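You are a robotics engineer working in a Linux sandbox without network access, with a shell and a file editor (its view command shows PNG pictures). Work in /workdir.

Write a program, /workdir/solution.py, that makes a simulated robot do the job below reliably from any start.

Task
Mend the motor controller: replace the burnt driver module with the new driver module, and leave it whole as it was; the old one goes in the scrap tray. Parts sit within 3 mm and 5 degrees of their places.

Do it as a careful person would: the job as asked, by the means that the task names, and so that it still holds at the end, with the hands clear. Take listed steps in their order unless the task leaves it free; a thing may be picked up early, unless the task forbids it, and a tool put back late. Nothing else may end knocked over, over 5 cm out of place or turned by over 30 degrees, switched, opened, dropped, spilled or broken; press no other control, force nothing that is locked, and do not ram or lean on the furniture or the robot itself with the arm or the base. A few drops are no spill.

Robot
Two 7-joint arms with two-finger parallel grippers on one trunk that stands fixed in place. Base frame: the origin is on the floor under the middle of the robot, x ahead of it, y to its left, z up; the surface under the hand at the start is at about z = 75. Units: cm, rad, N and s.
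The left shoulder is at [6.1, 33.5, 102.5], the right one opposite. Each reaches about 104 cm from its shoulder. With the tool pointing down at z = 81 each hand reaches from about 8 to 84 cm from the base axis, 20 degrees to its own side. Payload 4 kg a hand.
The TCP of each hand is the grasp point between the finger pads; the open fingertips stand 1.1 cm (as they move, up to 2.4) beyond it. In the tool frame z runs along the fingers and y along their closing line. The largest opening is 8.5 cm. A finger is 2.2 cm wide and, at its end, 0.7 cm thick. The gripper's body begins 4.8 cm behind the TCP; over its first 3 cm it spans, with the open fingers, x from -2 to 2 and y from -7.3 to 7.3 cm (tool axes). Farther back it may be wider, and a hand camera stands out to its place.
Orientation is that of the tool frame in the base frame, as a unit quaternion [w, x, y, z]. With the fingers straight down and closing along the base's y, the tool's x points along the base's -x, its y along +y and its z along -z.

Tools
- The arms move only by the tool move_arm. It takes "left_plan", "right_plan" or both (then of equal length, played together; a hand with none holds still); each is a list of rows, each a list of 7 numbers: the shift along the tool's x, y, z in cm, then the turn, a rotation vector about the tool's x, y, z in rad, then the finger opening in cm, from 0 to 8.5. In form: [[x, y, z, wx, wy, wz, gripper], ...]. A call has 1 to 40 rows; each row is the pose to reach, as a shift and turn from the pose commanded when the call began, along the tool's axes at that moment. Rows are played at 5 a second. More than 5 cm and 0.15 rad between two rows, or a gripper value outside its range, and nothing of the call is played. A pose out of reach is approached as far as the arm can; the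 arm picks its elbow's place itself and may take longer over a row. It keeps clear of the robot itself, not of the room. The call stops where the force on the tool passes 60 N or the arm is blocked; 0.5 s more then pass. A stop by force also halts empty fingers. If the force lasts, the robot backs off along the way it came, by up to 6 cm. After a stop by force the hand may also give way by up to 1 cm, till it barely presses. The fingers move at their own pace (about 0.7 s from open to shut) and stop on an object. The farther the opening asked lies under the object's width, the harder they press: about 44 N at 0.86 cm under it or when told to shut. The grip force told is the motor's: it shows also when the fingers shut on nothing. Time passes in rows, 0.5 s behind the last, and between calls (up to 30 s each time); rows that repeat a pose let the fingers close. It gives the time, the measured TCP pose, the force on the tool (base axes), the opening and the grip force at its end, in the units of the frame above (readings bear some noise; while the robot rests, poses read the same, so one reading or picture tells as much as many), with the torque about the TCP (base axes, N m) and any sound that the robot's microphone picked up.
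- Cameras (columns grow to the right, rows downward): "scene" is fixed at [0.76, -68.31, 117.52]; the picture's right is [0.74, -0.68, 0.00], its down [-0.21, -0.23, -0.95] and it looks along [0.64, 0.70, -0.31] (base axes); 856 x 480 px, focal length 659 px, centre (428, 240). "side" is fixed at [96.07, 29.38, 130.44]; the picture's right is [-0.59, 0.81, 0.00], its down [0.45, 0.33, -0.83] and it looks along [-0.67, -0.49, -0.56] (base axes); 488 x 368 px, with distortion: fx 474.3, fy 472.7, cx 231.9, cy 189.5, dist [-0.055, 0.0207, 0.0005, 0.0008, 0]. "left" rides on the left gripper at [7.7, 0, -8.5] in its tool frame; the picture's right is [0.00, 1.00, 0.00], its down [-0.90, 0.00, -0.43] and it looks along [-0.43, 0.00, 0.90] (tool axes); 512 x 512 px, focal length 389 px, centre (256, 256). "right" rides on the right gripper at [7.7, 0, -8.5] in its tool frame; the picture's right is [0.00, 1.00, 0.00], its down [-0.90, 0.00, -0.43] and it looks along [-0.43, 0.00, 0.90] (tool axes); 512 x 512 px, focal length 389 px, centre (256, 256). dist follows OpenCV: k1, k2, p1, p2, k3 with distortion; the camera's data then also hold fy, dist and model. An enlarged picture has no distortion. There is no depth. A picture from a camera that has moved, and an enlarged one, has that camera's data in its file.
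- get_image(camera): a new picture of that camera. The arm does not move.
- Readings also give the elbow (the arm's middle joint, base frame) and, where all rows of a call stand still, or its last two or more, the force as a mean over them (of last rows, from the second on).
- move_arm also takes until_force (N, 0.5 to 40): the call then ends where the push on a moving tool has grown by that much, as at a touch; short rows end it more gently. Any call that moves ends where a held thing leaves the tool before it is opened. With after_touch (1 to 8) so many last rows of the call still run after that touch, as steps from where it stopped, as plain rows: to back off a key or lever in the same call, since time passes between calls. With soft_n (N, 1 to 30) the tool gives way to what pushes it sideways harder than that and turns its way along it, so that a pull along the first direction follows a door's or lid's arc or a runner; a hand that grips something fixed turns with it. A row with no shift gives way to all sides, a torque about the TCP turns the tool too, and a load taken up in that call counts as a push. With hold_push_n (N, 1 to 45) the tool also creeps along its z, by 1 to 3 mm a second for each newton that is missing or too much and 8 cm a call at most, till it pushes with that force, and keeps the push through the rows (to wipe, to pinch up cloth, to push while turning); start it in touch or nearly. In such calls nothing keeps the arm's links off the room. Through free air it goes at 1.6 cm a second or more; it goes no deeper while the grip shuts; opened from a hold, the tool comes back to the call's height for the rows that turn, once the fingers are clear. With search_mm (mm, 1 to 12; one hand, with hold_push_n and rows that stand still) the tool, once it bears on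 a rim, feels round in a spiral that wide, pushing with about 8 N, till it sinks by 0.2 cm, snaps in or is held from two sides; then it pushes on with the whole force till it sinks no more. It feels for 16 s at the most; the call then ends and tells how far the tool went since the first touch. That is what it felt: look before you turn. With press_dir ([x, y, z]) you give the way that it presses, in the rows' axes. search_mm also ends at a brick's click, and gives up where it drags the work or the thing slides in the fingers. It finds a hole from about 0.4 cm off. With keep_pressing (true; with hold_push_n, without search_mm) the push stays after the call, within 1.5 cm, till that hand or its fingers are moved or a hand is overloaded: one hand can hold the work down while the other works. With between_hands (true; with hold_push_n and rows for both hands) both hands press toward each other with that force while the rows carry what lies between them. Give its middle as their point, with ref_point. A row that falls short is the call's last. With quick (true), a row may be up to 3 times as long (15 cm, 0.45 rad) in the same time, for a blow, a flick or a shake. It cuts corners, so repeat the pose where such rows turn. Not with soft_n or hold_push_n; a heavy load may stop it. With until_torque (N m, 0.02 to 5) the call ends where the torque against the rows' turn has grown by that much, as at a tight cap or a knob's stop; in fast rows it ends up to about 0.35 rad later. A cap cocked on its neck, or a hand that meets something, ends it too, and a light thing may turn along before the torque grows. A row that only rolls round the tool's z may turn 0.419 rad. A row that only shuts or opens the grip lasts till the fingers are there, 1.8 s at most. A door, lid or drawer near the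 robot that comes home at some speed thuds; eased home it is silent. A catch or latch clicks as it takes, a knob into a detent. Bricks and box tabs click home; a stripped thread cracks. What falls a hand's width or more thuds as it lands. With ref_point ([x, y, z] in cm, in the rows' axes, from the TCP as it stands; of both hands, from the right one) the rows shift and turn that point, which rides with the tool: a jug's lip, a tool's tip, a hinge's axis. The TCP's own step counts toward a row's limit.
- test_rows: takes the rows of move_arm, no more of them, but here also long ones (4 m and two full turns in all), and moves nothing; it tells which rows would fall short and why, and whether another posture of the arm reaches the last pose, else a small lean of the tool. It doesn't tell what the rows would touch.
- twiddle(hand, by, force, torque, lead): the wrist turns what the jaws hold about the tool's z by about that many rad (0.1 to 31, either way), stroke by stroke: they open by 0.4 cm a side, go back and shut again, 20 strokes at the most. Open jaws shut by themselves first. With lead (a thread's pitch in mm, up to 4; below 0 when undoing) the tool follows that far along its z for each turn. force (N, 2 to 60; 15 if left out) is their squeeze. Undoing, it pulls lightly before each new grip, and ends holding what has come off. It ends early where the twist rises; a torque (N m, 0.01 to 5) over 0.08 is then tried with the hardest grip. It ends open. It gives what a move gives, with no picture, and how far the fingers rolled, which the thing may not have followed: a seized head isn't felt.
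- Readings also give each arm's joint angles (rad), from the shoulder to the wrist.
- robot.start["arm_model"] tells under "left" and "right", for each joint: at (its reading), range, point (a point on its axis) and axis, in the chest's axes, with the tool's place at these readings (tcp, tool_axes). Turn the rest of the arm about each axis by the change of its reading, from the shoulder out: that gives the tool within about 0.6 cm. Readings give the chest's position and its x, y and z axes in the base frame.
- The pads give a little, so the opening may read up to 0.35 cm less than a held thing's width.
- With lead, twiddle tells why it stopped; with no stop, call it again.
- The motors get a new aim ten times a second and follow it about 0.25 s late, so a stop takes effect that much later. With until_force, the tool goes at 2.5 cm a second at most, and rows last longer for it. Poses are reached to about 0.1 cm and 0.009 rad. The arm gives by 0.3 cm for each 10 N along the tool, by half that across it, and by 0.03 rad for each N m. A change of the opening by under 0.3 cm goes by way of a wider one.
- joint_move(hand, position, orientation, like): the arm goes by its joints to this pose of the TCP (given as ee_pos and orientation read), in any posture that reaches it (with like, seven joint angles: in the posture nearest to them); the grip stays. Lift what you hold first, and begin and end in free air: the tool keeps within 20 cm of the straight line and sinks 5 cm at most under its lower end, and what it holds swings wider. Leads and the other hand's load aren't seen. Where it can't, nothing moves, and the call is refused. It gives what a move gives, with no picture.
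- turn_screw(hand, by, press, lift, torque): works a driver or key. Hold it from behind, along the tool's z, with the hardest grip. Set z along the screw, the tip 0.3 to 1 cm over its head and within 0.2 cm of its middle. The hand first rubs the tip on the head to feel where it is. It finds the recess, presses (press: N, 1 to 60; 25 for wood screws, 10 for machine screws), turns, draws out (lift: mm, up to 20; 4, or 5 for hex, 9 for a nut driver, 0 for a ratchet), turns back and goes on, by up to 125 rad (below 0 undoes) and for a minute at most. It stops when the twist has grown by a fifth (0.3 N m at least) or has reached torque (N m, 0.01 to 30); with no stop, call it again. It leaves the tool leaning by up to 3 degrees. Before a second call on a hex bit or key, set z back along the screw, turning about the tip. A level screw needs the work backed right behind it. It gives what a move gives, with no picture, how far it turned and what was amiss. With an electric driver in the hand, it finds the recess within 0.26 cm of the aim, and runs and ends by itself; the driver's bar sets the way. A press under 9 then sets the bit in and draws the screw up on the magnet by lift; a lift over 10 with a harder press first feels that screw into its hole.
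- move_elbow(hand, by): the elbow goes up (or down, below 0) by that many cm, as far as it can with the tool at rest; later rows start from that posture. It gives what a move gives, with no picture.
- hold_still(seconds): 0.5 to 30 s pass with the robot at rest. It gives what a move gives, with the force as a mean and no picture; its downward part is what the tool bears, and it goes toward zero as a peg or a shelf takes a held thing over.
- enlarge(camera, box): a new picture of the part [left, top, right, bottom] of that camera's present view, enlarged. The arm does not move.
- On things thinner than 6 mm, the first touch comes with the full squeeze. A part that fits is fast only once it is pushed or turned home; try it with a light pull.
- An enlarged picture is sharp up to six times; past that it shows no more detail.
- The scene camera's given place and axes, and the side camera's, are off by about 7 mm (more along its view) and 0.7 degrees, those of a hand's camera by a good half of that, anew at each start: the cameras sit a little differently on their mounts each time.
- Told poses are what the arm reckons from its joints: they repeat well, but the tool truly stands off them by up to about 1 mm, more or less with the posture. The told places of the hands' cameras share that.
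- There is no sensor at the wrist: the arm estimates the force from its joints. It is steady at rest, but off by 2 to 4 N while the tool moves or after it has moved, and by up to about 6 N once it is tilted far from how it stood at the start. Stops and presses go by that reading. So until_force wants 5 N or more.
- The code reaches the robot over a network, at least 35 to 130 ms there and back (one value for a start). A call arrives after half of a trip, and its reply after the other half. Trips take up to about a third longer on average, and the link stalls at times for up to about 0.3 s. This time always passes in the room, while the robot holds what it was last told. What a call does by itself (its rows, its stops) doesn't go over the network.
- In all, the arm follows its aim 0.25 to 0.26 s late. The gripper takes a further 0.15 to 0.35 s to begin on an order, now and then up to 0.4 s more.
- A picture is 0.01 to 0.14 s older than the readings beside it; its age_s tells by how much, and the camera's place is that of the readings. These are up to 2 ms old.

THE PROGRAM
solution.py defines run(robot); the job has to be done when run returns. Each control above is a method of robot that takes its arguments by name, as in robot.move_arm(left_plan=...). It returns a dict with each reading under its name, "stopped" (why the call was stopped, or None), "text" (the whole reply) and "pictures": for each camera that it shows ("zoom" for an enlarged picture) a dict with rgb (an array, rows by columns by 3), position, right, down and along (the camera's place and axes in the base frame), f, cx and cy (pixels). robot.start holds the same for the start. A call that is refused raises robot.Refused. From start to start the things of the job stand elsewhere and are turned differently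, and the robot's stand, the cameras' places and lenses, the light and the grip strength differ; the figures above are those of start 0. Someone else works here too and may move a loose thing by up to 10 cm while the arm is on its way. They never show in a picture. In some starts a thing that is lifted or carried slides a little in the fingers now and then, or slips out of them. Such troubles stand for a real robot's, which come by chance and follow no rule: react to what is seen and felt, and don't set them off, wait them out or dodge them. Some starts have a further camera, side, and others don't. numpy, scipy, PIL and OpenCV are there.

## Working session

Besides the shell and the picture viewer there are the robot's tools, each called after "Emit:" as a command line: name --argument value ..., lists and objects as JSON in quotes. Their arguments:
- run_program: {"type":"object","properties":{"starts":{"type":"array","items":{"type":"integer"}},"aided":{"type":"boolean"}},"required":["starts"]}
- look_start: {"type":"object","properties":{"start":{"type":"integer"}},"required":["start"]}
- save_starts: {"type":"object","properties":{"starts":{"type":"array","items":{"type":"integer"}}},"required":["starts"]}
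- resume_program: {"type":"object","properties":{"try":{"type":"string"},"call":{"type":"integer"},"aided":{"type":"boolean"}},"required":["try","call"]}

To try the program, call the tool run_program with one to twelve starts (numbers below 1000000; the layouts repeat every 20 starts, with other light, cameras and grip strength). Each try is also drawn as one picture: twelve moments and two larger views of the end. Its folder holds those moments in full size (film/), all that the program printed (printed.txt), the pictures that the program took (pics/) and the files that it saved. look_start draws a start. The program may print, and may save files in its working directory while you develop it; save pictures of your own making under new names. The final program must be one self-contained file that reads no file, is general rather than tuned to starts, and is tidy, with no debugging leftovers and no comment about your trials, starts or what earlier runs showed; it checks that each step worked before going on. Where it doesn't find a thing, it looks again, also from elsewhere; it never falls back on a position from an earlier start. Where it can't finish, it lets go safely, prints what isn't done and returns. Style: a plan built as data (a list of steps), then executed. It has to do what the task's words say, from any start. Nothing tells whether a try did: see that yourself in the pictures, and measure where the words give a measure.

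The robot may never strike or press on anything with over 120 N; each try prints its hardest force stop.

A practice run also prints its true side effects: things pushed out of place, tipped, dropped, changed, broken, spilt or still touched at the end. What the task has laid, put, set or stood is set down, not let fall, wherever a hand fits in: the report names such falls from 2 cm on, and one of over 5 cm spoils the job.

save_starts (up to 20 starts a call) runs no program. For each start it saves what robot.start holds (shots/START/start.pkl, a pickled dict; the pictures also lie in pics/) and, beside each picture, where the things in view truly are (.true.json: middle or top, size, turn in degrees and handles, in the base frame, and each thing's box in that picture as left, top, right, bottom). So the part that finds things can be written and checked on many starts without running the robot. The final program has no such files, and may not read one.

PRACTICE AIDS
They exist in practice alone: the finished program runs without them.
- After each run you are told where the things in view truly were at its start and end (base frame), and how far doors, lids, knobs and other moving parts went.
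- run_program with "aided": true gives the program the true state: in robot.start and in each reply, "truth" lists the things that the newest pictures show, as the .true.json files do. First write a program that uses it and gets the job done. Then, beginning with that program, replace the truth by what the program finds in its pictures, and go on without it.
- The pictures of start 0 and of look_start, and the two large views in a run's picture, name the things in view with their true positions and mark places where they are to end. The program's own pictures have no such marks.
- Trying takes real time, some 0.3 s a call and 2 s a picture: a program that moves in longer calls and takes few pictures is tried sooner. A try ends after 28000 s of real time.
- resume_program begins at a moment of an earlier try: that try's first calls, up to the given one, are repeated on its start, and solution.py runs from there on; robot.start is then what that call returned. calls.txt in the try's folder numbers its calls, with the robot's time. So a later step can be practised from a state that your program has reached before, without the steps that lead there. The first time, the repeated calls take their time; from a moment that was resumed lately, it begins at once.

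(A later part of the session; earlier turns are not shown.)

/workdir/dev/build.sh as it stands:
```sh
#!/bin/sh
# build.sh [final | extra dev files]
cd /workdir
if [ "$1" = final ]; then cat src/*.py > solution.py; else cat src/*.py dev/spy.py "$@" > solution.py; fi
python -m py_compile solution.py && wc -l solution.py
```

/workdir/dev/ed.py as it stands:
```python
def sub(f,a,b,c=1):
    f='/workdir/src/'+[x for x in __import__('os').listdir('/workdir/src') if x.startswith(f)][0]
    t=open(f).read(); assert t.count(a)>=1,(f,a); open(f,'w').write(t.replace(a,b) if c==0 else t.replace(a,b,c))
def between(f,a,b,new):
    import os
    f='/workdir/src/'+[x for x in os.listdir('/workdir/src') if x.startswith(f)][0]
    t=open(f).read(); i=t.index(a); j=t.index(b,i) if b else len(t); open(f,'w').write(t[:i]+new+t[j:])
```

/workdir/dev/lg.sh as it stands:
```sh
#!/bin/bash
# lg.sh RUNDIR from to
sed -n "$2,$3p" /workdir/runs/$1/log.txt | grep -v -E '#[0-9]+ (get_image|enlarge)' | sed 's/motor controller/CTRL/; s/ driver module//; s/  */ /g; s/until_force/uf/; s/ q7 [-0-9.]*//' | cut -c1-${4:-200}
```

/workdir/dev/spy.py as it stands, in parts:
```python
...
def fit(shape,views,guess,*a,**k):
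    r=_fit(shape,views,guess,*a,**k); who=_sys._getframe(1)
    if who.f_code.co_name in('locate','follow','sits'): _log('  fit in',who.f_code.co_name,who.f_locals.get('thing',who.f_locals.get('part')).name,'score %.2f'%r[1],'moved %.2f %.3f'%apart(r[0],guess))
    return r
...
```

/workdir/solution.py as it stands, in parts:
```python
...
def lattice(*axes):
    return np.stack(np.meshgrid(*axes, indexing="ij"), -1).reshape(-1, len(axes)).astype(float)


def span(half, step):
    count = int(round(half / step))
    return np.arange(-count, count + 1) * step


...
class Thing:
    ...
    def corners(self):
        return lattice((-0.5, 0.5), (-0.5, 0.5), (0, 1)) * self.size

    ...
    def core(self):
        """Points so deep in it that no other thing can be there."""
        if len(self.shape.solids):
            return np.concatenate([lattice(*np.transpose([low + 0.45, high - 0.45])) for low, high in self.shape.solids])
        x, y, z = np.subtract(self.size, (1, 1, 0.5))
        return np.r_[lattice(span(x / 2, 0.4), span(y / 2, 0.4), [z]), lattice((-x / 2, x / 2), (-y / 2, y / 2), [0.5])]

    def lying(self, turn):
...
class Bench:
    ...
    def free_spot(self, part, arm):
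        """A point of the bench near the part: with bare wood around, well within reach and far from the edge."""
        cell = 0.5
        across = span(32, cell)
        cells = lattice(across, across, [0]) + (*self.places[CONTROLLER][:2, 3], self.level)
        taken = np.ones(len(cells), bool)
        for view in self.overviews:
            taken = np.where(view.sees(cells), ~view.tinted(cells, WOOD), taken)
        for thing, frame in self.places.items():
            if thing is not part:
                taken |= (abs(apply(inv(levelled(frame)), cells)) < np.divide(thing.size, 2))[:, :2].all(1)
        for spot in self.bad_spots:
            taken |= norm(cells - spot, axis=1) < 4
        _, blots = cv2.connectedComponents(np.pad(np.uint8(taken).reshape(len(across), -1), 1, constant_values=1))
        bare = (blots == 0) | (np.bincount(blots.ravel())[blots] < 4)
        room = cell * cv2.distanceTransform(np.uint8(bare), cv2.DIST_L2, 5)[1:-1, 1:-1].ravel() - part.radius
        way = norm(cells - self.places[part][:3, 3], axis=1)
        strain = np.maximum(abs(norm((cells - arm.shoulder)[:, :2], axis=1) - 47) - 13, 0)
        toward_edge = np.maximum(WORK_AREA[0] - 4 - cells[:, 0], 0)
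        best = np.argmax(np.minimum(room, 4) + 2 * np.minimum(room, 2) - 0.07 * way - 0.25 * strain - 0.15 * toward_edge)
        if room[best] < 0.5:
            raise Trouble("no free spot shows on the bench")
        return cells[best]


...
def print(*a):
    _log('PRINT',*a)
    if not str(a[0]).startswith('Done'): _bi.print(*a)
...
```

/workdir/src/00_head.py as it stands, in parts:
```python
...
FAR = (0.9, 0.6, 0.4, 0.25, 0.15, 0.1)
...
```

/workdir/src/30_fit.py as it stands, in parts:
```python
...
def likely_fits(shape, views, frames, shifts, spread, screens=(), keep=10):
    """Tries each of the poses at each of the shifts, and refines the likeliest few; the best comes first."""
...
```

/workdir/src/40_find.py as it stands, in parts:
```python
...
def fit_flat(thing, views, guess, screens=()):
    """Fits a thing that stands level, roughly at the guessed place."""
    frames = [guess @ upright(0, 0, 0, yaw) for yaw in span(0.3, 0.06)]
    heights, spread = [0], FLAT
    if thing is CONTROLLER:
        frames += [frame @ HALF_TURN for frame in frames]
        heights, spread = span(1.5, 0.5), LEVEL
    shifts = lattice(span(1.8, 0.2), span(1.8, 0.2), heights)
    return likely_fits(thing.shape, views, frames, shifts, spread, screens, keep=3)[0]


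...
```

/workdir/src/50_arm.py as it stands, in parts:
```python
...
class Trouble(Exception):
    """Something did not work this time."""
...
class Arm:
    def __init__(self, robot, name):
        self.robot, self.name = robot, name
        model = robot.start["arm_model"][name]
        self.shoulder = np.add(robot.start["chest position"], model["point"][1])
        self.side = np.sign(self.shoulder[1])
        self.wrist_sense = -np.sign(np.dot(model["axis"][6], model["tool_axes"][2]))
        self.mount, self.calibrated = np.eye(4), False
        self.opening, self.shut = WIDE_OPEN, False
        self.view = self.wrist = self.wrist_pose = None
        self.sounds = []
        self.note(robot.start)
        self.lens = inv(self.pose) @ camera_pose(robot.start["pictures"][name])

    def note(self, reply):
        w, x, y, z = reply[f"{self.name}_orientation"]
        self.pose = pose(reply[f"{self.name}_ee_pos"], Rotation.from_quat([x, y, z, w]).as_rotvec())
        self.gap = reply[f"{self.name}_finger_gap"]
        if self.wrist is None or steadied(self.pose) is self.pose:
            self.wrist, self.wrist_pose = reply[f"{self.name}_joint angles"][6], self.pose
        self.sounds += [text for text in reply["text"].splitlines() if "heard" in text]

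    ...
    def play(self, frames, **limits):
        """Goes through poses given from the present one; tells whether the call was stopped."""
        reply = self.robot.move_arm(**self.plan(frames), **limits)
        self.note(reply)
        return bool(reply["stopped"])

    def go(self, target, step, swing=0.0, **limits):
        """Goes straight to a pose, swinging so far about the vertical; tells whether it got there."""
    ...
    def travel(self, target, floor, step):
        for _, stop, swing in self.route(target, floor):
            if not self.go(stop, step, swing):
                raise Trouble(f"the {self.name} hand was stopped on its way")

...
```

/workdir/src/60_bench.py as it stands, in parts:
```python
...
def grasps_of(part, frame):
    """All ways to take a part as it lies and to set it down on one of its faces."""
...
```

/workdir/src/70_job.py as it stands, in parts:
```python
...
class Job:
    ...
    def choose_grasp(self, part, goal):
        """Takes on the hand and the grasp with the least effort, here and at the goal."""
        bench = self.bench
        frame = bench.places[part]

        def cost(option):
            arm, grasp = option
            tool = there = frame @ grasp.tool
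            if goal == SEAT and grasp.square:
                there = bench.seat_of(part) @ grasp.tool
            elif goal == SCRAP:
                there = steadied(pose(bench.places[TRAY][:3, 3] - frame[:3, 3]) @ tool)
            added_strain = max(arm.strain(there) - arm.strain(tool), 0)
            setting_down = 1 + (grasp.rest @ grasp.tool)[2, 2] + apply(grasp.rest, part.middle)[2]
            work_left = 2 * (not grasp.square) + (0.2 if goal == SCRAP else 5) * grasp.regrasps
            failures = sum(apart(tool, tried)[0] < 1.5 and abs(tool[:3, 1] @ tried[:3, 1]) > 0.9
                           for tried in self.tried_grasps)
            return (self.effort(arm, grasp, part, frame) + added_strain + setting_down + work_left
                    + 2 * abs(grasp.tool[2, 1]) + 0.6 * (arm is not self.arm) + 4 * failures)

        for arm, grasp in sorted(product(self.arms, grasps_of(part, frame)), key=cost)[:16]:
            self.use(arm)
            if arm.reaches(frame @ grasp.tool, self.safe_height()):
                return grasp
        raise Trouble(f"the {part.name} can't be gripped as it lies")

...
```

View /tmp/v.png

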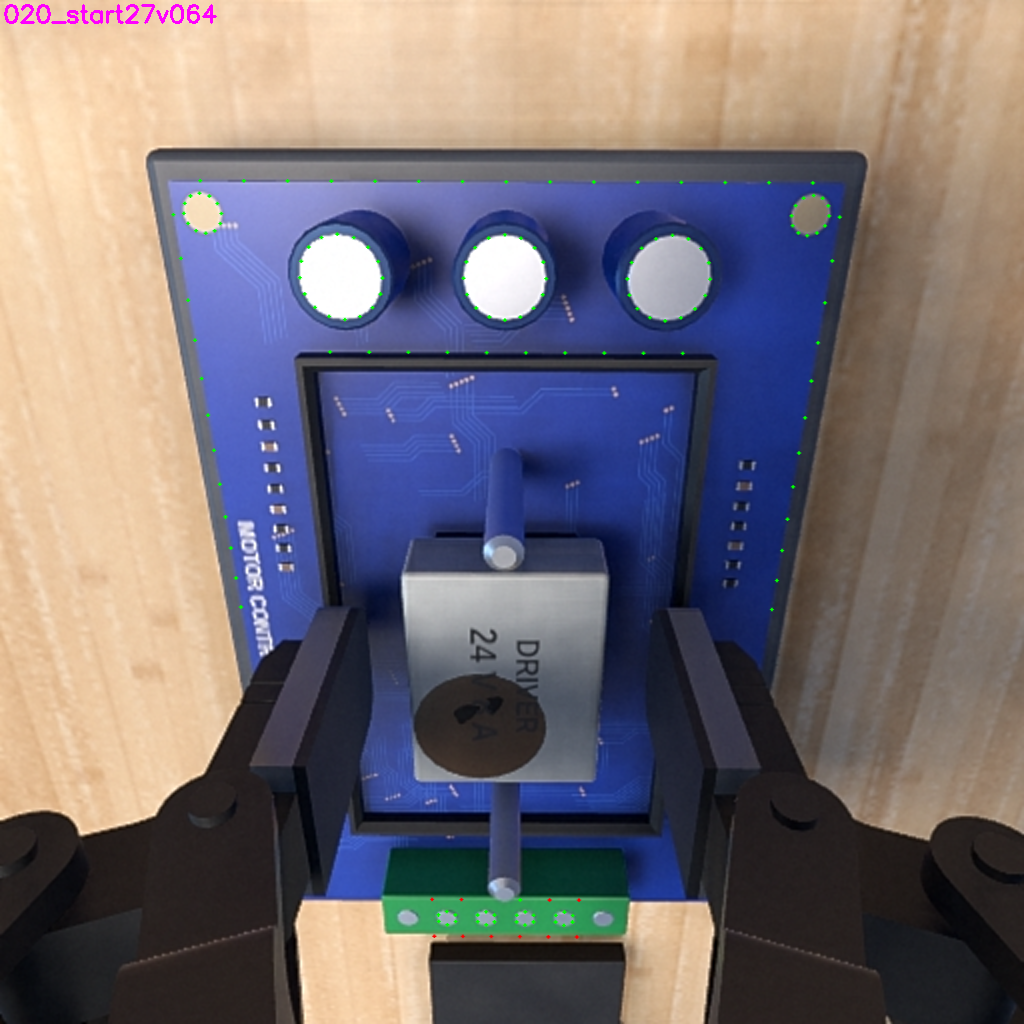

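```bash
cd /workdir && cat > /tmp/e.py <<'E'
exec(open('dev/ed.py').read())
sub('40','''    return likely_fits(thing.shape, views, frames, shifts, spread, screens, keep=3)[0]
''','''    sought = likely_fits(thing.shape, views, frames, shifts, spread, screens, keep=3)[0]
    return max(fit(thing.shape, views, guess, spread, FAR[2:], screens), sought, key=lambda entry: entry[1])
''')
sub('70','''        for arm, grasp in sorted(product(self.arms, grasps_of(part, frame)), key=cost)[:16]:
''','''        grasps = [grasp for grasp in grasps_of(part, frame) if grasp.square or part not in bench.seated]
        for arm, grasp in sorted(product(self.arms, grasps), key=cost)[:16]:
''')
sub('50','''        self.view = self.wrist = self.wrist_pose = None
''','''        self.view = self.wrist = self.wrist_pose = self.stopped = None
''')
sub('50','''        self.note(reply)
        return bool(reply["stopped"])
''','''        self.note(reply)
        self.stopped = reply["stopped"]
        return bool(self.stopped)
''')
sub('50','''raise Trouble(f"the {self.name} hand was stopped on its way")''','''raise Trouble((self.stopped or f"the {self.name} hand fell short").split(";")[0])''')
E
python /tmp/e.py; awk 'length>120{print FILENAME": "FNR": "length}' src/*.py; grep -h -B3 -A3 search_mm runs/020_start34/log.txt runs/020_start44/log.txt | cut -c1-260
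```

```text
src/25_things.py: 41: 121
src/60_bench.py: 65: 121
        * new driver module [46.4, -11.6, 78.7] -90.0 1
   #101 r 22 [-0.05 -0.01  2.44 -0.    0.   -0.    2.  ] {'until_force': 7.00163825065235} -> [46.41, -11.51, 80.28] F [1.0, -0.1, -1.5] gap 2.99 q7 -1.937 t 154.5 stopped in row 11 (right hand): the force on the tool changed by as much as was asked; the comma
        * new driver module [46.5, -11.5, 78.0] -90.0 1
   #102 r 4 [0. 0. 0. 0. 0. 0. 2.] {'hold_push_n': 20, 'search_mm': 4} -> [46.41, -11.56, 80.05] F [0.0, 0.1, -0.1] gap 2.99 q7 -1.92 t 158.1 stopped in row 4 (right hand): it sank and bears again, or is held from two sides; the commanded pose is now the measu
      >> the right tool went since the first touch: [-0.01, -0.02, -0.23]
      >> heard: snap
        * new driver module [46.5, -11.5, 77.8] -90.0 0
--
   #148 r 21 [ 0.01  0.    2.39  0.    0.   -0.    4.6 ] {'until_force': 7.0000280003360045} -> [46.49, -11.72, 81.56] F [0.4, -2.0, -0.1] gap 5.59 q7 0.648 t 226.2 stopped in row 4 (right hand): the force on the tool changed by as much as was asked; the comma
   #149 get_image 
  fit_held clear guard v149 score 0.60 [46.52 -11.69 77.10 y-88.4 t0.1] moved 0.78 0.028 err [ 0.02 -0.09 -0.15] y-0.4 (t1)
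   #150 r 4 [0.  0.  0.  0.  0.  0.  4.6] {'hold_push_n': 14, 'search_mm': 4} -> [46.43, -11.67, 81.21] F [0.3, -0.8, 0.9] gap 5.59 q7 0.63 t 233.6 stopped in row 4 (right hand): it sank and bears again, or is held from two sides; the commanded pose is now the
      >> the right tool went since the first touch: [-0.1, 0.02, -0.35]
      >> heard: snap
        * clear guard [46.5, -11.5, 79.1] -90.0 0
--
        * new driver module [46.4, -1.6, 78.1] -90.0 1
   #101 get_image 
  fit_held new driver module v101 score 0.93 [46.45 -1.58 77.29 y-90.2 t0.2] moved 0.00 0.000 err [0.04 0.02 0.09] y-0.2 (t1)
   #102 r 4 [0. 0. 0. 0. 0. 0. 2.] {'hold_push_n': 20, 'search_mm': 4} -> [46.42, -1.47, 80.0] F [1.9, 1.4, -0.2] gap 3.0 q7 0.55 t 160.7 stopped in row 4 (right hand): it sank and bears again, or is held from two sides; the commanded pose is now the measured 
      >> the right tool went since the first touch: [0.02, 0.07, -0.3]
      >> heard: snap
        * new driver module [46.4, -1.6, 77.8] -90.0 0
```

```bash
cd /workdir && cat > /tmp/e.py <<'E'
exec(open('dev/ed.py').read())
sub('25','''        if len(self.shape.solids):
            return np.concatenate([lattice(*np.transpose([low + 0.45, high - 0.45])) for low, high in self.shape.solids])
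        x, y, z = np.subtract(self.size, (1, 1, 0.5))
        return np.r_[lattice(span(x / 2, 0.4), span(y / 2, 0.4), [z]), lattice((-x / 2, x / 2), (-y / 2, y / 2), [0.5])]
''','''        if len(self.shape.solids):
            return np.concatenate([lattice(*zip(low + 0.45, high - 0.45)) for low, high in self.shape.solids])
        x, y, z = self.corners[-1] - 0.5
        return np.r_[lattice(span(x, 0.4), span(y, 0.4), [z]), lattice((-x, x), (-y, y), [0.5])]
''')
sub('60','''        best = np.argmax(np.minimum(room, 4) + 2 * np.minimum(room, 2) - 0.07 * way - 0.25 * strain - 0.15 * toward_edge)
''','''        roominess = np.minimum(room, 4) + 2 * np.minimum(room, 2)
        best = np.argmax(roominess - 0.07 * way - 0.25 * strain - 0.15 * toward_edge)
''')
E
python /tmp/e.py; awk 'length>120{print FILENAME": "FNR": "length}' src/*.py; dev/build.sh final; python -m pyflakes solution.py 2>&1 | head; python - <<'E'
import re,ast
src=open('/workdir/solution.py').read()
t=ast.parse(src)
names=[n.name for n in ast.walk(t) if isinstance(n,(ast.FunctionDef,ast.ClassDef))]
names+=re.findall(r'\b[A-Z][A-Z_]{2,}\b',src)
names+=re.findall(r'self\.(\w+)',src)
print([n for n in set(names) if len(re.findall(r'\b'+n+r'\b',src))<2])
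E
dev/build.sh
```

```text
1442 solution.py
python3.13: No module named pyflakes
['INTER_LINEAR', 'BORDER_REPLICATE']
1516 solution.py
```

Emit:
run_program --starts '[100,101,105,109,110,111,112,113,116,117,118,119]' --aided true

```text
start 100: the program ran to its end; ended at 243 s after 156 calls; force stops 0; side effects: none; picture: runs/021_start100/film.png
truly, at the start (base frame, cm): heat sink middle [51.5, -6.5, 79.7], turned -90.0 degrees; new driver module middle [59.9, -29.6, 75.9], turned -176.0 degrees; clear guard middle [51.5, -6.5, 79.1], turned -90.0 degrees; burnt driver module middle [51.5, -6.5, 77.8], turned -90.0 degrees; scrap top [47.1, 7.9, 75.4], turned -101.0 degrees; scrap tray middle [47.1, 7.9, 76.0], turned -101.0 degrees; motor controller middle [51.5, -6.5, 77.5], turned -90.0 degrees; magnifying glass middle [72.0, 15.0, 75.9], turned -160.0 degrees; module pad middle [52.0, -20.0, 75.3], turned -90.0 degrees; cross screwdriver middle [74.0, -16.5, 76.5], turned -175.0 degrees; controller board middle [72.0, -35.0, 75.8], turned -83.0 degrees; debug plug middle [66.0, 42.0, 76.2], turned -90.0 degrees; solder wire dispenser middle [63.5, -47.8, 75.8], turned 2.0 degrees
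truly, at the end (base frame, cm): heat sink middle [51.4, -6.6, 79.7], turned -90.0 degrees; new driver module middle [51.4, -6.5, 77.8], turned -90.0 degrees; clear guard middle [51.4, -6.6, 79.1], turned -90.0 degrees; burnt driver module middle [47.1, 7.9, 76.3], turned -90.0 degrees; scrap top [47.1, 7.9, 75.4], turned -101.0 degrees; module pad middle [52.0, -20.0, 75.3], turned -90.0 degrees; black needle probe middle [65.9, 48.6, 78.3], turned -90.0 degrees; yellow needle probe middle [65.9, 52.2, 78.3], turned -90.0 degrees; debug plug middle [66.0, 42.0, 76.2], turned -90.0 degrees; solder wire dispenser middle [63.5, -47.8, 75.8], turned 2.0 degrees; red needle probe middle [65.9, 55.8, 78.3], turned -90.0 degrees; green needle probe middle [70.1, 48.6, 78.3], turned -90.0 degrees; white needle probe middle [65.9, 59.4, 78.3], turned -90.0 degrees; yellow needle probe middle [70.1, 52.2, 78.3], turned -90.0 degrees; probe holder middle [68.0, 54.0, 76.9], turned -90.0 degrees; red needle probe middle [70.1, 55.8, 78.3], turned -90.0 degrees
truly, parts that move: extractor rotor turns from 0 (shut) to 360 (open) degrees: 0 at the start, 0 to 0 on the way, 0 at the end; fume extractor switch turns from -12 (shut) to 12 (open) degrees: -12 at the start, -12 to -12 on the way, -12 at the end

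start 101: the program ran to its end; ended at 265 s after 165 calls; force stops 0; side effects: none; picture: runs/021_start101/film.png
truly, at the start (base frame, cm): heat sink middle [51.5, -1.5, 79.7], turned -90.0 degrees; new driver module middle [59.4, -13.6, 75.9], turned -51.0 degrees; clear guard middle [51.5, -1.5, 79.1], turned -90.0 degrees; burnt driver module middle [51.5, -1.5, 77.8], turned -90.0 degrees; scrap top [49.4, 17.7, 75.4], turned -82.0 degrees; scrap tray middle [49.4, 17.7, 76.0], turned -82.0 degrees; motor controller middle [51.5, -1.5, 77.5], turned -90.0 degrees; magnifying glass middle [72.0, 20.0, 75.9], turned -160.0 degrees; module pad middle [52.0, -15.0, 75.3], turned -90.0 degrees; cross screwdriver middle [74.0, -11.5, 76.5], turned -175.0 degrees
truly, at the end (base frame, cm): heat sink middle [51.3, -1.5, 79.7], turned -90.0 degrees; new driver module middle [51.3, -1.4, 77.8], turned -90.0 degrees; clear guard middle [51.3, -1.5, 79.1], turned -90.0 degrees; burnt driver module middle [49.5, 17.3, 76.3], turned -89.0 degrees; scrap top [49.4, 17.7, 75.4], turned -82.0 degrees; scrap tray middle [49.4, 17.7, 76.0], turned -82.0 degrees; solder wire dispenser middle [63.5, -42.8, 75.8], turned 2.0 degrees; module pad middle [52.0, -15.0, 75.3], turned -90.0 degrees
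truly, parts that move: extractor rotor turns from 0 (shut) to 360 (open) degrees: 0 at the start, 0 to 0 on the way, 0 at the end; fume extractor switch turns from -12 (shut) to 12 (open) degrees: -12 at the start, -12 to -12 on the way, -12 at the end

start 105: the program ran to its end; ended at 272 s after 161 calls; force stops 0; side effects: none; picture: runs/021_start105/film.png
truly, at the start (base frame, cm): heat sink middle [51.5, -1.5, 79.7], turned -90.0 degrees; new driver module middle [40.6, -9.8, 75.9], turned -106.0 degrees; clear guard middle [51.5, -1.5, 79.1], turned -90.0 degrees; burnt driver module middle [51.5, -1.5, 77.8], turned -90.0 degrees; scrap top [46.3, 14.3, 75.4], turned -115.0 degrees; scrap tray middle [46.3, 14.3, 76.0], turned -115.0 degrees; module pad middle [52.0, -15.0, 75.3], turned -90.0 degrees; motor controller middle [51.5, -1.5, 77.5], turned -90.0 degrees; magnifying glass middle [72.0, 20.0, 75.9], turned -160.0 degrees
truly, at the end (base frame, cm): heat sink middle [51.5, -1.6, 79.7], turned -90.0 degrees; new driver module middle [51.4, -1.5, 77.8], turned -90.0 degrees; clear guard middle [51.4, -1.6, 79.1], turned -90.0 degrees; burnt driver module middle [46.5, 14.6, 76.3], turned -90.0 degrees; scrap top [46.3, 14.3, 75.4], turned -115.0 degrees; solder wire dispenser middle [63.5, -42.8, 75.8], turned 2.0 degrees; scrap tray middle [46.3, 14.3, 76.0], turned -115.0 degrees; debug plug middle [66.0, 47.0, 76.2], turned -90.0 degrees; module pad middle [52.0, -15.0, 75.3], turned -90.0 degrees
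truly, parts that move: extractor rotor turns from 0 (shut) to 360 (open) degrees: 0 at the start, 0 to 0 on the way, 0 at the end; fume extractor switch turns from -12 (shut) to 12 (open) degrees: -12 at the start, -12 to -12 on the way, -12 at the end
Trying again: the fingers met something on their way to the clear guard.

start 109: the program ran to its end; ended at 380 s after 218 calls; force stops 0; side effects: none; picture: runs/021_start109/film.png
truly, at the start (base frame, cm): heat sink middle [61.5, -1.5, 79.7], turned -90.0 degrees; new driver module middle [59.6, -16.7, 76.2], turned 75.0 degrees; clear guard middle [61.5, -1.5, 79.1], turned -90.0 degrees; burnt driver module middle [61.5, -1.5, 77.8], turned -90.0 degrees; scrap top [58.3, 17.7, 75.4], turned -70.0 degrees; module pad middle [63.3, -16.7, 75.3], turned -83.0 degrees; motor controller middle [61.5, -1.5, 77.5], turned -90.0 degrees; scrap tray middle [58.3, 17.7, 76.0], turned -70.0 degrees; solder wire dispenser middle [73.5, -42.8, 75.8], turned 2.0 degrees; controller board middle [82.0, -30.0, 75.8], turned -83.0 degrees
truly, at the end (base frame, cm): heat sink middle [61.4, -1.4, 79.7], turned -90.0 degrees; new driver module middle [61.4, -1.5, 77.8], turned -90.0 degrees; clear guard middle [61.4, -1.5, 79.1], turned -90.0 degrees; burnt driver module middle [58.4, 17.4, 76.3], turned -89.0 degrees; scrap top [58.3, 17.7, 75.4], turned -70.0 degrees; scrap tray middle [58.3, 17.7, 76.0], turned -70.0 degrees
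truly, parts that move: fume extractor switch turns from -12 (shut) to 12 (open) degrees: -12 at the start, -12 to -12 on the way, -12 at the end; extractor rotor turns from 0 (shut) to 360 (open) degrees: 0 at the start, 0 to 0 on the way, 0 at the end
Trying again: the clear guard is no longer between the fingers.

start 110: the program ran to its end; ended at 234 s after 152 calls; force stops 0; side effects: none; picture: runs/021_start110/film.png
truly, at the start (base frame, cm): heat sink middle [46.5, -1.5, 79.7], turned -90.0 degrees; new driver module middle [49.5, -22.9, 75.9], turned -76.0 degrees; clear guard middle [46.5, -1.5, 79.1], turned -90.0 degrees; burnt driver module middle [46.5, -1.5, 77.8], turned -90.0 degrees; scrap top [45.3, 14.3, 75.4], turned -59.0 degrees; module pad middle [47.0, -15.0, 75.3], turned -90.0 degrees; scrap tray middle [45.3, 14.3, 76.0], turned -59.0 degrees; motor controller middle [46.5, -1.5, 77.5], turned -90.0 degrees; controller board middle [67.0, -30.0, 75.8], turned -83.0 degrees; cross screwdriver middle [69.0, -11.5, 76.5], turned -175.0 degrees; antistatic brush middle [77.2, -19.0, 75.6], turned -172.0 degrees; solder wire dispenser middle [58.5, -42.8, 75.8], turned 2.0 degrees; magnifying glass middle [67.0, 20.0, 75.9], turned -160.0 degrees; sensor board middle [67.0, -43.0, 75.6], turned -96.0 degrees; extractor rotor middle [82.8, -42.0, 81.5], turned to 0.0 degrees (shut 0.0, open 360.0); fume extractor middle [83.5, -42.0, 82.4], turned -90.0 degrees
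truly, at the end (base frame, cm): heat sink middle [46.3, -1.6, 79.7], turned -90.0 degrees; new driver module middle [46.3, -1.6, 77.8], turned -90.0 degrees; clear guard middle [46.3, -1.6, 79.1], turned -90.0 degrees; burnt driver module middle [45.3, 14.3, 76.3], turned -90.0 degrees; scrap top [45.3, 14.3, 75.4], turned -59.0 degrees; solder wire dispenser middle [58.5, -42.8, 75.8], turned 2.0 degrees; black needle probe middle [60.9, 53.6, 78.3], turned -90.0 degrees; debug plug middle [61.0, 47.0, 76.2], turned -90.0 degrees; yellow needle probe middle [60.9, 57.2, 78.3], turned -90.0 degrees; green needle probe middle [65.1, 53.6, 78.3], turned -90.0 degrees; scrap tray middle [45.3, 14.3, 76.0], turned -59.0 degrees; module pad middle [47.0, -15.0, 75.3], turned -90.0 degrees; red needle probe middle [60.9, 60.8, 78.3], turned -90.0 degrees; yellow needle probe middle [65.1, 57.2, 78.3], turned -90.0 degrees; knurled nut middle [67.0, 47.0, 75.7], turned -90.0 degrees; white needle probe middle [60.9, 64.4, 78.3], turned -90.0 degrees
truly, parts that move: extractor rotor turns from 0 (shut) to 360 (open) degrees: 0 at the start, 0 to 0 on the way, 0 at the end

start 111: the program ran to its end; ended at 240 s after 156 calls; force stops 0; side effects: none; picture: runs/021_start111/film.png
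truly, at the start (base frame, cm): heat sink middle [46.5, -6.5, 79.7], turned -90.0 degrees; new driver module middle [58.1, -9.1, 75.9], turned -82.0 degrees; clear guard middle [46.5, -6.5, 79.1], turned -90.0 degrees; burnt driver module middle [46.5, -6.5, 77.8], turned -90.0 degrees; scrap top [44.9, 12.2, 75.4], turned -98.0 degrees; scrap tray middle [44.9, 12.2, 76.0], turned -98.0 degrees; module pad middle [47.0, -20.0, 75.3], turned -90.0 degrees; magnifying glass middle [67.0, 15.0, 75.9], turned -160.0 degrees; motor controller middle [46.5, -6.5, 77.5], turned -90.0 degrees; debug plug middle [61.0, 42.0, 76.2], turned -90.0 degrees; controller board middle [67.0, -35.0, 75.8], turned -83.0 degrees; cross screwdriver middle [69.0, -16.5, 76.5], turned -175.0 degrees; black needle probe middle [60.9, 48.6, 78.3], turned -90.0 degrees; knurled nut middle [67.0, 42.0, 75.7], turned -90.0 degrees; green needle probe middle [65.1, 48.6, 78.3], turned -90.0 degrees; solder wire dispenser middle [58.5, -47.8, 75.8], turned 2.0 degrees
truly, at the end (base frame, cm): heat sink middle [46.3, -6.6, 79.7], turned -89.0 degrees; new driver module middle [46.3, -6.6, 77.8], turned -90.0 degrees; clear guard middle [46.3, -6.6, 79.1], turned -90.0 degrees; burnt driver module middle [44.8, 12.2, 76.3], turned -90.0 degrees; scrap top [44.9, 12.2, 75.4], turned -98.0 degrees; black needle probe middle [60.9, 48.6, 78.3], turned -90.0 degrees; yellow needle probe middle [60.9, 52.2, 78.3], turned -90.0 degrees; debug plug middle [61.0, 42.0, 76.2], turned -90.0 degrees; module pad middle [47.0, -20.0, 75.3], turned -90.0 degrees; solder wire dispenser middle [58.5, -47.8, 75.8], turned 2.0 degrees; red needle probe middle [60.9, 55.8, 78.3], turned -90.0 degrees; green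 needle probe middle [65.1, 48.6, 78.3], turned -90.0 degrees; yellow needle probe middle [65.1, 52.2, 78.3], turned -90.0 degrees; white needle probe middle [60.9, 59.4, 78.3], turned -90.0 degrees; probe holder middle [63.0, 54.0, 76.9], turned -90.0 degrees; red needle probe middle [65.1, 55.8, 78.3], turned -90.0 degrees

start 112: the program ran to its end; ended at 241 s after 161 calls; force stops 0; side effects: none; picture: runs/021_start112/film.png
truly, at the start (base frame, cm): heat sink middle [46.5, -6.5, 79.7], turned -90.0 degrees; new driver module middle [58.6, -8.5, 75.9], turned -175.0 degrees; clear guard middle [46.5, -6.5, 79.1], turned -90.0 degrees; burnt driver module middle [46.5, -6.5, 77.8], turned -90.0 degrees; scrap top [47.1, 8.7, 75.4], turned -107.0 degrees; module pad middle [47.0, -20.0, 75.3], turned -90.0 degrees; motor controller middle [46.5, -6.5, 77.5], turned -90.0 degrees; controller board middle [67.0, -35.0, 75.8], turned -83.0 degrees; scrap tray middle [47.1, 8.7, 76.0], turned -107.0 degrees; solder wire dispenser middle [58.5, -47.8, 75.8], turned 2.0 degrees; cross screwdriver middle [69.0, -16.5, 76.5], turned -175.0 degrees; sensor board middle [67.0, -48.0, 75.6], turned -96.0 degrees; antistatic brush middle [77.2, -24.0, 75.6], turned -172.0 degrees; magnifying glass middle [67.0, 15.0, 75.9], turned -160.0 degrees
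truly, at the end (base frame, cm): heat sink middle [46.5, -6.5, 79.7], turned -90.0 degrees; new driver module middle [46.5, -6.5, 77.8], turned -89.0 degrees; clear guard middle [46.5, -6.5, 79.1], turned -90.0 degrees; burnt driver module middle [46.9, 8.7, 76.3], turned -89.0 degrees; scrap top [47.1, 8.7, 75.4], turned -107.0 degrees; black needle probe middle [60.9, 48.6, 78.3], turned -90.0 degrees; yellow needle probe middle [60.9, 52.2, 78.3], turned -90.0 degrees; debug plug middle [61.0, 42.0, 76.2], turned -90.0 degrees; module pad middle [47.0, -20.0, 75.3], turned -90.0 degrees; solder wire dispenser middle [58.5, -47.8, 75.8], turned 2.0 degrees; green needle probe middle [65.1, 48.6, 78.3], turned -90.0 degrees; probe holder middle [63.0, 54.0, 76.9], turned -90.0 degrees; knurled nut middle [67.0, 42.0, 75.7], turned -90.0 degrees; controller board middle [67.0, -35.0, 75.8], turned -83.0 degrees; sensor board middle [67.0, -48.0, 75.6], turned -96.0 degrees; scrap tray middle [47.1, 8.7, 76.0], turned -107.0 degrees
truly, parts that move: extractor rotor turns from 0 (shut) to 360 (open) degrees: 0 at the start, 0 to 0 on the way, 0 at the end

start 113: the program ran to its end; ended at 309 s after 199 calls; force stops 0; side effects: mc base was pushed out of place; mc pad was pushed out of place; picture: runs/021_start113/film.png
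truly, at the start (base frame, cm): heat sink middle [46.5, 8.5, 79.7], turned -90.0 degrees; new driver module middle [32.9, 0.2, 75.9], turned -108.0 degrees; clear guard middle [46.5, 8.5, 79.1], turned -90.0 degrees; burnt driver module middle [46.5, 8.5, 77.8], turned -90.0 degrees; scrap top [44.5, 26.7, 75.4], turned -91.0 degrees; scrap tray middle [44.5, 26.7, 76.0], turned -91.0 degrees; module pad middle [47.0, -5.0, 75.3], turned -90.0 degrees; motor controller middle [46.5, 8.5, 77.5], turned -90.0 degrees; magnifying glass middle [67.0, 30.0, 75.9], turned -160.0 degrees
truly, at the end (base frame, cm): heat sink middle [49.7, -0.4, 79.7], turned -92.0 degrees; new driver module middle [49.7, -0.5, 77.8], turned -92.0 degrees; clear guard middle [49.7, -0.4, 79.1], turned -92.0 degrees; burnt driver module middle [44.4, 26.5, 76.3], turned -92.0 degrees; scrap top [44.5, 26.7, 75.4], turned -91.0 degrees; scrap tray middle [44.5, 26.7, 76.0], turned -91.0 degrees; solder wire dispenser middle [58.5, -32.8, 75.8], turned 2.0 degrees; debug plug middle [61.0, 57.0, 76.2], turned -90.0 degrees; magnifying glass middle [67.0, 30.0, 75.9], turned -160.0 degrees; black needle probe middle [60.9, 63.6, 78.3], turned -90.0 degrees; sensor board middle [67.0, -33.0, 75.6], turned -96.0 degrees; module pad middle [48.1, -10.5, 75.3], turned -92.0 degrees; yellow needle probe middle [60.9, 67.2, 78.3], turned -90.0 degrees; green needle probe middle [65.1, 63.6, 78.3], turned -90.0 degrees; knurled nut middle [67.0, 57.0, 75.7], turned -90.0 degrees
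truly, parts that move: extractor rotor turns from 0 (shut) to 360 (open) degrees: 0 at the start, 0 to 0 on the way, 0 at the end
Trying again: the clear guard has turned in the fingers.

start 116: the program ran to its end; ended at 288 s after 178 calls; force stops 0; side effects: none; picture: runs/021_start116/film.png
truly, at the start (base frame, cm): heat sink middle [56.5, -11.5, 79.7], turned -90.0 degrees; new driver module middle [64.3, -24.7, 75.9], turned 103.0 degrees; clear guard middle [56.5, -11.5, 79.1], turned -90.0 degrees; burnt driver module middle [56.5, -11.5, 77.8], turned -90.0 degrees; scrap top [53.9, 4.8, 75.4], turned -111.0 degrees; scrap tray middle [53.9, 4.8, 76.0], turned -111.0 degrees; module pad middle [57.0, -25.0, 75.3], turned -90.0 degrees; motor controller middle [56.5, -11.5, 77.5], turned -90.0 degrees; magnifying glass middle [77.0, 10.0, 75.9], turned -160.0 degrees
truly, at the end (base frame, cm): heat sink middle [56.5, -11.5, 79.7], turned -90.0 degrees; new driver module middle [56.4, -11.5, 77.8], turned -90.0 degrees; clear guard middle [56.4, -11.6, 79.1], turned -90.0 degrees; burnt driver module middle [54.1, 5.1, 76.3], turned -91.0 degrees; scrap top [53.9, 4.8, 75.4], turned -111.0 degrees; module pad middle [57.0, -25.0, 75.3], turned -90.0 degrees; motor controller middle [56.4, -11.6, 77.5], turned -90.0 degrees
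truly, parts that move: extractor rotor turns from 0 (shut) to 360 (open) degrees: 0 at the start, 0 to 0 on the way, 0 at the end
Trying again: the new driver module is no longer between the fingers.
Trying again: the heat sink didn't come up.

start 117: the program ran to its end; ended at 233 s after 152 calls; force stops 0; side effects: none; picture: runs/021_start117/film.png
truly, at the start (base frame, cm): heat sink middle [46.5, -6.5, 79.7], turned -90.0 degrees; new driver module middle [65.8, -3.6, 75.9], turned 67.0 degrees; clear guard middle [46.5, -6.5, 79.1], turned -90.0 degrees; burnt driver module middle [46.5, -6.5, 77.8], turned -90.0 degrees; scrap top [38.6, 9.1, 75.4], turned -68.0 degrees; magnifying glass middle [67.0, 15.0, 75.9], turned -160.0 degrees; scrap tray middle [38.6, 9.1, 76.0], turned -68.0 degrees; module pad middle [47.0, -20.0, 75.3], turned -90.0 degrees; motor controller middle [46.5, -6.5, 77.5], turned -90.0 degrees; controller board middle [67.0, -35.0, 75.8], turned -83.0 degrees; debug plug middle [61.0, 42.0, 76.2], turned -90.0 degrees; solder wire dispenser middle [58.5, -47.8, 75.8], turned 2.0 degrees; cross screwdriver middle [69.0, -16.5, 76.5], turned -175.0 degrees; knurled nut middle [67.0, 42.0, 75.7], turned -90.0 degrees; black needle probe middle [60.9, 48.6, 78.3], turned -90.0 degrees; green needle probe middle [65.1, 48.6, 78.3], turned -90.0 degrees
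truly, at the end (base frame, cm): heat sink middle [46.5, -6.5, 79.7], turned -90.0 degrees; new driver module middle [46.5, -6.5, 77.8], turned -90.0 degrees; clear guard middle [46.5, -6.5, 79.1], turned -90.0 degrees; burnt driver module middle [39.5, 8.9, 76.3], turned -90.0 degrees; scrap top [38.6, 9.1, 75.4], turned -68.0 degrees; black needle probe middle [60.9, 48.6, 78.3], turned -90.0 degrees; yellow needle probe middle [60.9, 52.2, 78.3], turned -90.0 degrees; debug plug middle [61.0, 42.0, 76.2], turned -90.0 degrees; module pad middle [47.0, -20.0, 75.3], turned -90.0 degrees; solder wire dispenser middle [58.5, -47.8, 75.8], turned 2.0 degrees; red needle probe middle [60.9, 55.8, 78.3], turned -90.0 degrees; green needle probe middle [65.1, 48.6, 78.3], turned -90.0 degrees; yellow needle probe middle [65.1, 52.2, 78.3], turned -90.0 degrees; white needle probe middle [60.9, 59.4, 78.3], turned -90.0 degrees; probe holder middle [63.0, 54.0, 76.9], turned -90.0 degrees; knurled nut middle [67.0, 42.0, 75.7], turned -90.0 degrees

start 118: the program ran to its end; ended at 330 s after 201 calls; force stops 0; side effects: mc pad was pushed out of place; mc base was pushed out of place; picture: runs/021_start118/film.png
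truly, at the start (base frame, cm): heat sink middle [46.5, 8.5, 79.7], turned -90.0 degrees; new driver module middle [60.9, 13.0, 75.9], turned 29.0 degrees; clear guard middle [46.5, 8.5, 79.1], turned -90.0 degrees; burnt driver module middle [46.5, 8.5, 77.8], turned -90.0 degrees; scrap top [46.9, 26.4, 75.4], turned -85.0 degrees; module pad middle [47.0, -5.0, 75.3], turned -90.0 degrees; motor controller middle [46.5, 8.5, 77.5], turned -90.0 degrees; scrap tray middle [46.9, 26.4, 76.0], turned -85.0 degrees; debug plug middle [61.0, 57.0, 76.2], turned -90.0 degrees; magnifying glass middle [67.0, 30.0, 75.9], turned -160.0 degrees; black needle probe middle [60.9, 63.6, 78.3], turned -90.0 degrees; cross screwdriver middle [69.0, -1.5, 76.5], turned -175.0 degrees; green needle probe middle [65.1, 63.6, 78.3], turned -90.0 degrees; controller board middle [67.0, -20.0, 75.8], turned -83.0 degrees; knurled nut middle [67.0, 57.0, 75.7], turned -90.0 degrees; yellow needle probe middle [60.9, 67.2, 78.3], turned -90.0 degrees
truly, at the end (base frame, cm): heat sink middle [51.8, -10.5, 79.7], turned -82.0 degrees; new driver module middle [51.8, -10.5, 77.8], turned -82.0 degrees; clear guard middle [51.8, -10.5, 79.1], turned -82.0 degrees; burnt driver module middle [47.1, 26.2, 76.3], turned -83.0 degrees; scrap top [46.9, 26.4, 75.4], turned -85.0 degrees; scrap tray middle [46.9, 26.4, 76.0], turned -85.0 degrees; solder wire dispenser middle [58.5, -32.8, 75.8], turned 2.0 degrees; module pad middle [51.9, -20.6, 75.3], turned -82.0 degrees; debug plug middle [61.0, 57.0, 76.2], turned -90.0 degrees; magnifying glass middle [67.0, 30.0, 75.9], turned -160.0 degrees; black needle probe middle [60.9, 63.6, 78.3], turned -90.0 degrees; sensor board middle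 [67.0, -33.0, 75.6], turned -96.0 degrees; motor controller middle [51.8, -10.5, 77.5], turned -82.0 degrees; yellow needle probe middle [60.9, 67.2, 78.3], turned -90.0 degrees; green needle probe middle [65.1, 63.6, 78.3], turned -90.0 degrees; knurled nut middle [67.0, 57.0, 75.7], turned -90.0 degrees
Trying again: the clear guard has turned in the fingers.
Trying again: the clear guard was stopped on its way down.

start 119: the program ran to its end; ended at 275 s after 171 calls; force stops 0; side effects: none; picture: runs/021_start119/film.png
truly, at the start (base frame, cm): heat sink middle [51.5, -1.5, 79.7], turned -90.0 degrees; new driver module middle [44.4, -16.9, 75.9], turned -87.0 degrees; clear guard middle [51.5, -1.5, 79.1], turned -90.0 degrees; burnt driver module middle [51.5, -1.5, 77.8], turned -90.0 degrees; scrap top [50.0, 17.2, 75.4], turned -76.0 degrees; scrap tray middle [50.0, 17.2, 76.0], turned -76.0 degrees; module pad middle [52.0, -15.0, 75.3], turned -90.0 degrees; magnifying glass middle [72.0, 20.0, 75.9], turned -160.0 degrees; motor controller middle [51.5, -1.5, 77.5], turned -90.0 degrees; controller board middle [72.0, -30.0, 75.8], turned -83.0 degrees; solder wire dispenser middle [63.5, -42.8, 75.8], turned 2.0 degrees; cross screwdriver middle [74.0, -11.5, 76.5], turned -175.0 degrees; debug plug middle [66.0, 47.0, 76.2], turned -90.0 degrees; sensor board middle [72.0, -43.0, 75.6], turned -96.0 degrees; antistatic brush middle [82.2, -19.0, 75.6], turned -172.0 degrees; knurled nut middle [72.0, 47.0, 75.7], turned -90.0 degrees
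truly, at the end (base frame, cm): heat sink middle [51.5, -1.5, 79.7], turned -90.0 degrees; new driver module middle [51.5, -1.5, 77.8], turned -90.0 degrees; clear guard middle [51.5, -1.5, 79.1], turned -90.0 degrees; burnt driver module middle [50.0, 16.9, 76.3], turned -90.0 degrees; scrap top [50.0, 17.1, 75.4], turned -76.0 degrees; scrap tray middle [50.0, 17.1, 76.0], turned -76.0 degrees; solder wire dispenser middle [63.5, -42.8, 75.8], turned 2.0 degrees; debug plug middle [66.0, 47.0, 76.2], turned -90.0 degrees; module pad middle [52.0, -15.0, 75.3], turned -90.0 degrees
```

```bash
cd /workdir && for d in 113 118; do n=$(grep -n "grasp left\|grasp right" runs/021_start$d/log.txt | head -1 | cut -d: -f1); echo "--- $d"; dev/lg.sh 021_start$d $((n-4)) $((n+36)) 200; done
```

```text
--- 113
 fit_flat CTRL ['v018'] score 0.92 [46.48 8.48 74.94 y-90.0 t0.1] moved 0.04 0.002 err [-0.02 -0.02 -0.06] y-0.0 (t0)
 fit in locate clear guard score 0.68 moved 0.02 0.002
CHOOSE_GRASP clear guard aside on the bench
 #19 test_rows every row is in reach
 grasp right 5.6 True regrasps 0.0 leans 0 0
 #20 r 18 [-0.1 0.02 6.44 -0. -0.01 -0. 7.2 ] {'uf': 7.0} -> [46.49, 8.48, 80.5] F [1.5, 1.4, -0.8] gap 7.25 t 35.0 
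 fit_flat CTRL ['v021'] score 0.93 [46.46 8.48 74.96 y-90.0 t0.1] moved 0.03 0.002 err [-0.04 -0.03 -0.04] y-0.0 (t0)
 #22 r 2 [ 0.01 -0.04 -0.05 0. 0. -0. 7.2 ] {'uf': 7.0} -> [46.5, 8.49, 80.53] F [0.4, 0.9, -0.5] gap 7.25 t 36.4 
 #23 r 3 [0. 0. 0. 0. 0. 0. 4.6] -> [46.44, 8.49, 80.55] F [-1.7, 2.2, 0.3] gap 5.59 t 38.3 
 #24 r 6 [-0.01 0. -1. 0. -0. 0. 4.6 ] {'uf': 30} -> [46.5, 8.46, 81.56] F [-1.2, 1.9, -1.8] gap 5.59 t 40.1 
 >> heard: pop
 * clear guard [46.5, 8.5, 80.1] -90.0 0
PUT_ON_BENCH
 #25 test_rows every row is in reach
 #26 r 3 [-0.02 0.01 -3.78 -0. -0. -0. 4.6 ] -> [46.51, 8.44, 85.32] F [0.4, 0.7, -0.1] gap 5.59 t 41.5 
 * clear guard [46.5, 8.4, 82.3] -90.0 2
 #27 r 14 [-23.44 7.02 0.13 0. 0.01 -0. 4.6 ] -> [53.45, -15.03, 85.29] F [-1.3, 2.5, 0.0] gap 5.59 t 44.9 
 * heat sink [49.6, -0.7, 80.1] -92.0 13
 * clear guard [53.5, -14.1, 82.5] -90.0 28
 * burnt [49.6, -0.5, 77.8] -92.0 0
 * module pad [48.1, -10.5, 75.3] -92.0 0
 * CTRL [49.6, -0.5, 77.5] -92.0 0
 fit_held clear guard v028 score 0.68 [53.43 -13.09 80.45 y-90.2 t27.8] moved 2.25 0.480 err [-0.06 -0.04 -0.06] y-0.2 (t28)
PRINT Trying again: the clear guard has turned in the fingers.
RECOVER
 #29 r 3 [0. 0. 0. 0. 0. 0. 4.6] -> [53.45, -15.01, 85.27] F [-0.8, 1.3, 0.1] gap 5.59 t 46.3 
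 #30 r 3 [ 0. -0. -3.3 -0. -0. -0. 4.6] -> [53.49, -14.98, 88.59] F [-0.1, 0.8, -2.0] gap 5.59 t 47.5 
 * clear guard [53.5, -14.1, 85.8] -90.0 28
ADVANCE clear guard aside on the bench
PUT_ON_BENCH
 #31 test_rows every row is in reach
 #32 r 2 [ 0.47 -0.02 0.02 -0. -0. 0. 4.6 ] -> [53.44, -14.56, 88.52] F [-0.7, 0.7, -1.9] gap 5.59 t 48.6 
 * clear guard [53.4, -13.7, 85.7] -90.0 28
 #33 r 5 [ 0.05 0.03 -0.05 -0. -0.48 0. 4.6 ] -> [53.45, -14.47, 88.62] F [-1.1, 2.3, -0.3] gap 5.59 t 50.2 
 * clear guard [53.5, -15.0, 85.7] -90.0 1
 fit_held clear guard v034 score 0.69 [53.44 -14.96 83.44 y-90.4 t0.3] moved 0.01 0.001 err [-0.05 0.03 -0.01] y-0.4 (t1)
 #35 r 19 [ 3.17 0.01 6.22 -0.01 -0. -0. 4.6 ] {'uf': 7.792643794207498} -> [53.53, -14.53, 81.62] F [-1.8, 0.8, 0.0] gap 5.59 t 54.9 
 * clear guard [53.5, -15.1, 78.7] -90.0 1
--- 118
 fit_flat CTRL ['v020'] score 0.91 [46.49 8.52 74.94 y-89.7 t0.2] moved 0.02 0.004 err [-0.02 0.01 -0.06] y0.3 (t0)
 fit in locate clear guard score 0.67 moved 0.02 0.004
CHOOSE_GRASP clear guard aside on the bench
 #21 test_rows every row is in reach
 grasp right 5.6 True regrasps 0.0 leans 0 0
 #22 r 18 [-0.13 0.05 6.42 -0. -0.01 -0.01 7.2 ] {'uf': 7.0} -> [46.5, 8.5, 80.57] F [0.4, -1.1, 0.0] gap 7.23 t 41.9 
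 fit_flat CTRL ['v023'] score 0.92 [46.47 8.52 74.96 y-89.7 t0.3] moved 0.03 0.005 err [-0.04 0.01 -0.04] y0.3 (t0)
 #24 r 2 [-0.04 0.01 0.02 -0. 0. 0. 7.2 ] {'uf': 7.0} -> [46.51, 8.47, 80.51] F [0.2, -1.6, -0.3] gap 7.23 t 43.4 
 #25 r 2 [ 0.05 -0.04 -0.03 0.01 0. -0.01 7.2 ] {'uf': 7.0} -> [46.47, 8.52, 80.5] F [-0.1, -2.0, -1.0] gap 7.23 t 44.4 
 #26 r 2 [-0. -0. -0.04 0. -0.01 0. 7.2 ] {'uf': 7.0} -> [46.5, 8.52, 80.63] F [-0.1, -1.3, -1.3] gap 7.23 t 45.4 
 #27 r 3 [0. 0. 0. 0. 0. 0. 4.6] -> [46.51, 8.46, 80.62] F [-0.4, -1.4, -0.6] gap 5.6 t 47.2 
 #28 r 6 [-0.01 -0.01 -1. 0. -0. -0. 4.6 ] {'uf': 30} -> [46.47, 8.55, 81.58] F [0.6, -0.5, -1.9] gap 5.6 t 49.0 
 >> heard: pop
 * clear guard [46.5, 8.6, 80.1] -90.0 0
PUT_ON_BENCH
 #29 test_rows every row is in reach
 #30 r 3 [-0.02 -0.01 -3.74 -0. 0. 0. 4.6 ] -> [46.47, 8.54, 85.3] F [0.4, -1.3, -2.2] gap 5.6 t 50.5 
 * clear guard [46.5, 8.6, 82.1] -90.0 1
 #31 r 14 [-23.57 6.83 0.09 -0. 0.01 0. 4.6 ] -> [53.28, -14.62, 85.39] F [-1.1, 7.1, -0.2] gap 5.6 t 53.9 
 * heat sink [52.3, -11.1, 80.5] -90.0 23
 * clear guard [53.3, -13.9, 82.3] -90.0 18
 * burnt [51.8, -10.6, 77.8] -82.0 0
 * CTRL [51.8, -10.6, 77.5] -82.0 0
 * module pad [51.9, -20.6, 75.3] -82.0 0
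 fit_held clear guard v032 score 0.60 [53.19 -13.18 80.11 y-89.4 t18.2] moved 2.06 0.300 err [-0.08 0.01 -0.06] y0.6 (t18)
PRINT Trying again: the clear guard has turned in the fingers.
RECOVER
 #33 r 3 [0. 0. 0. 0. 0. 0. 4.6] -> [53.28, -14.62, 85.36] F [-1.1, 7.2, 0.0] gap 5.6 t 55.5 
 #34 r 3 [ 0.04 -0.01 -2.88 0. 0. -0. 4.6 ] -> [53.42, -15.02, 88.18] F [-0.2, -1.8, -2.4] gap 5.6 t 56.7 
 * heat sink [52.2, -10.8, 80.2] -91.0 15
 * clear guard [53.4, -14.4, 85.1] -90.0 18
ADVANCE clear guard aside on the bench
PUT_ON_BENCH
 #35 test_rows every row is in reach
 #36 r 4 [ 0.33 0.05 -0.05 -0. -0.3 0. 4.6 ] -> [53.52, -14.67, 88.28] F [0.4, -1.4, -1.9] gap 5.6 t 58.3 
 * clear guard [53.5, -15.0, 85.1] -90.0 1
 fit_held clear guard v037 score 0.68 [53.42 -14.90 82.82 y-89.7 t0.3] moved 0.01 0.002 err [-0.07 0.09 -0.03] y0.3 (t1)
 #38 r 17 [ 1.81 0.02 6.12 -0.01 -0. -0. 4.6 ] {'uf': 7.313129143462014} -> [53.46, -14.73, 86.65] F [0.2, -1.0, 0.1] gap 5.6 t 60.5 stopped in row 7 (right hand): the force on the tool changed by as 
```

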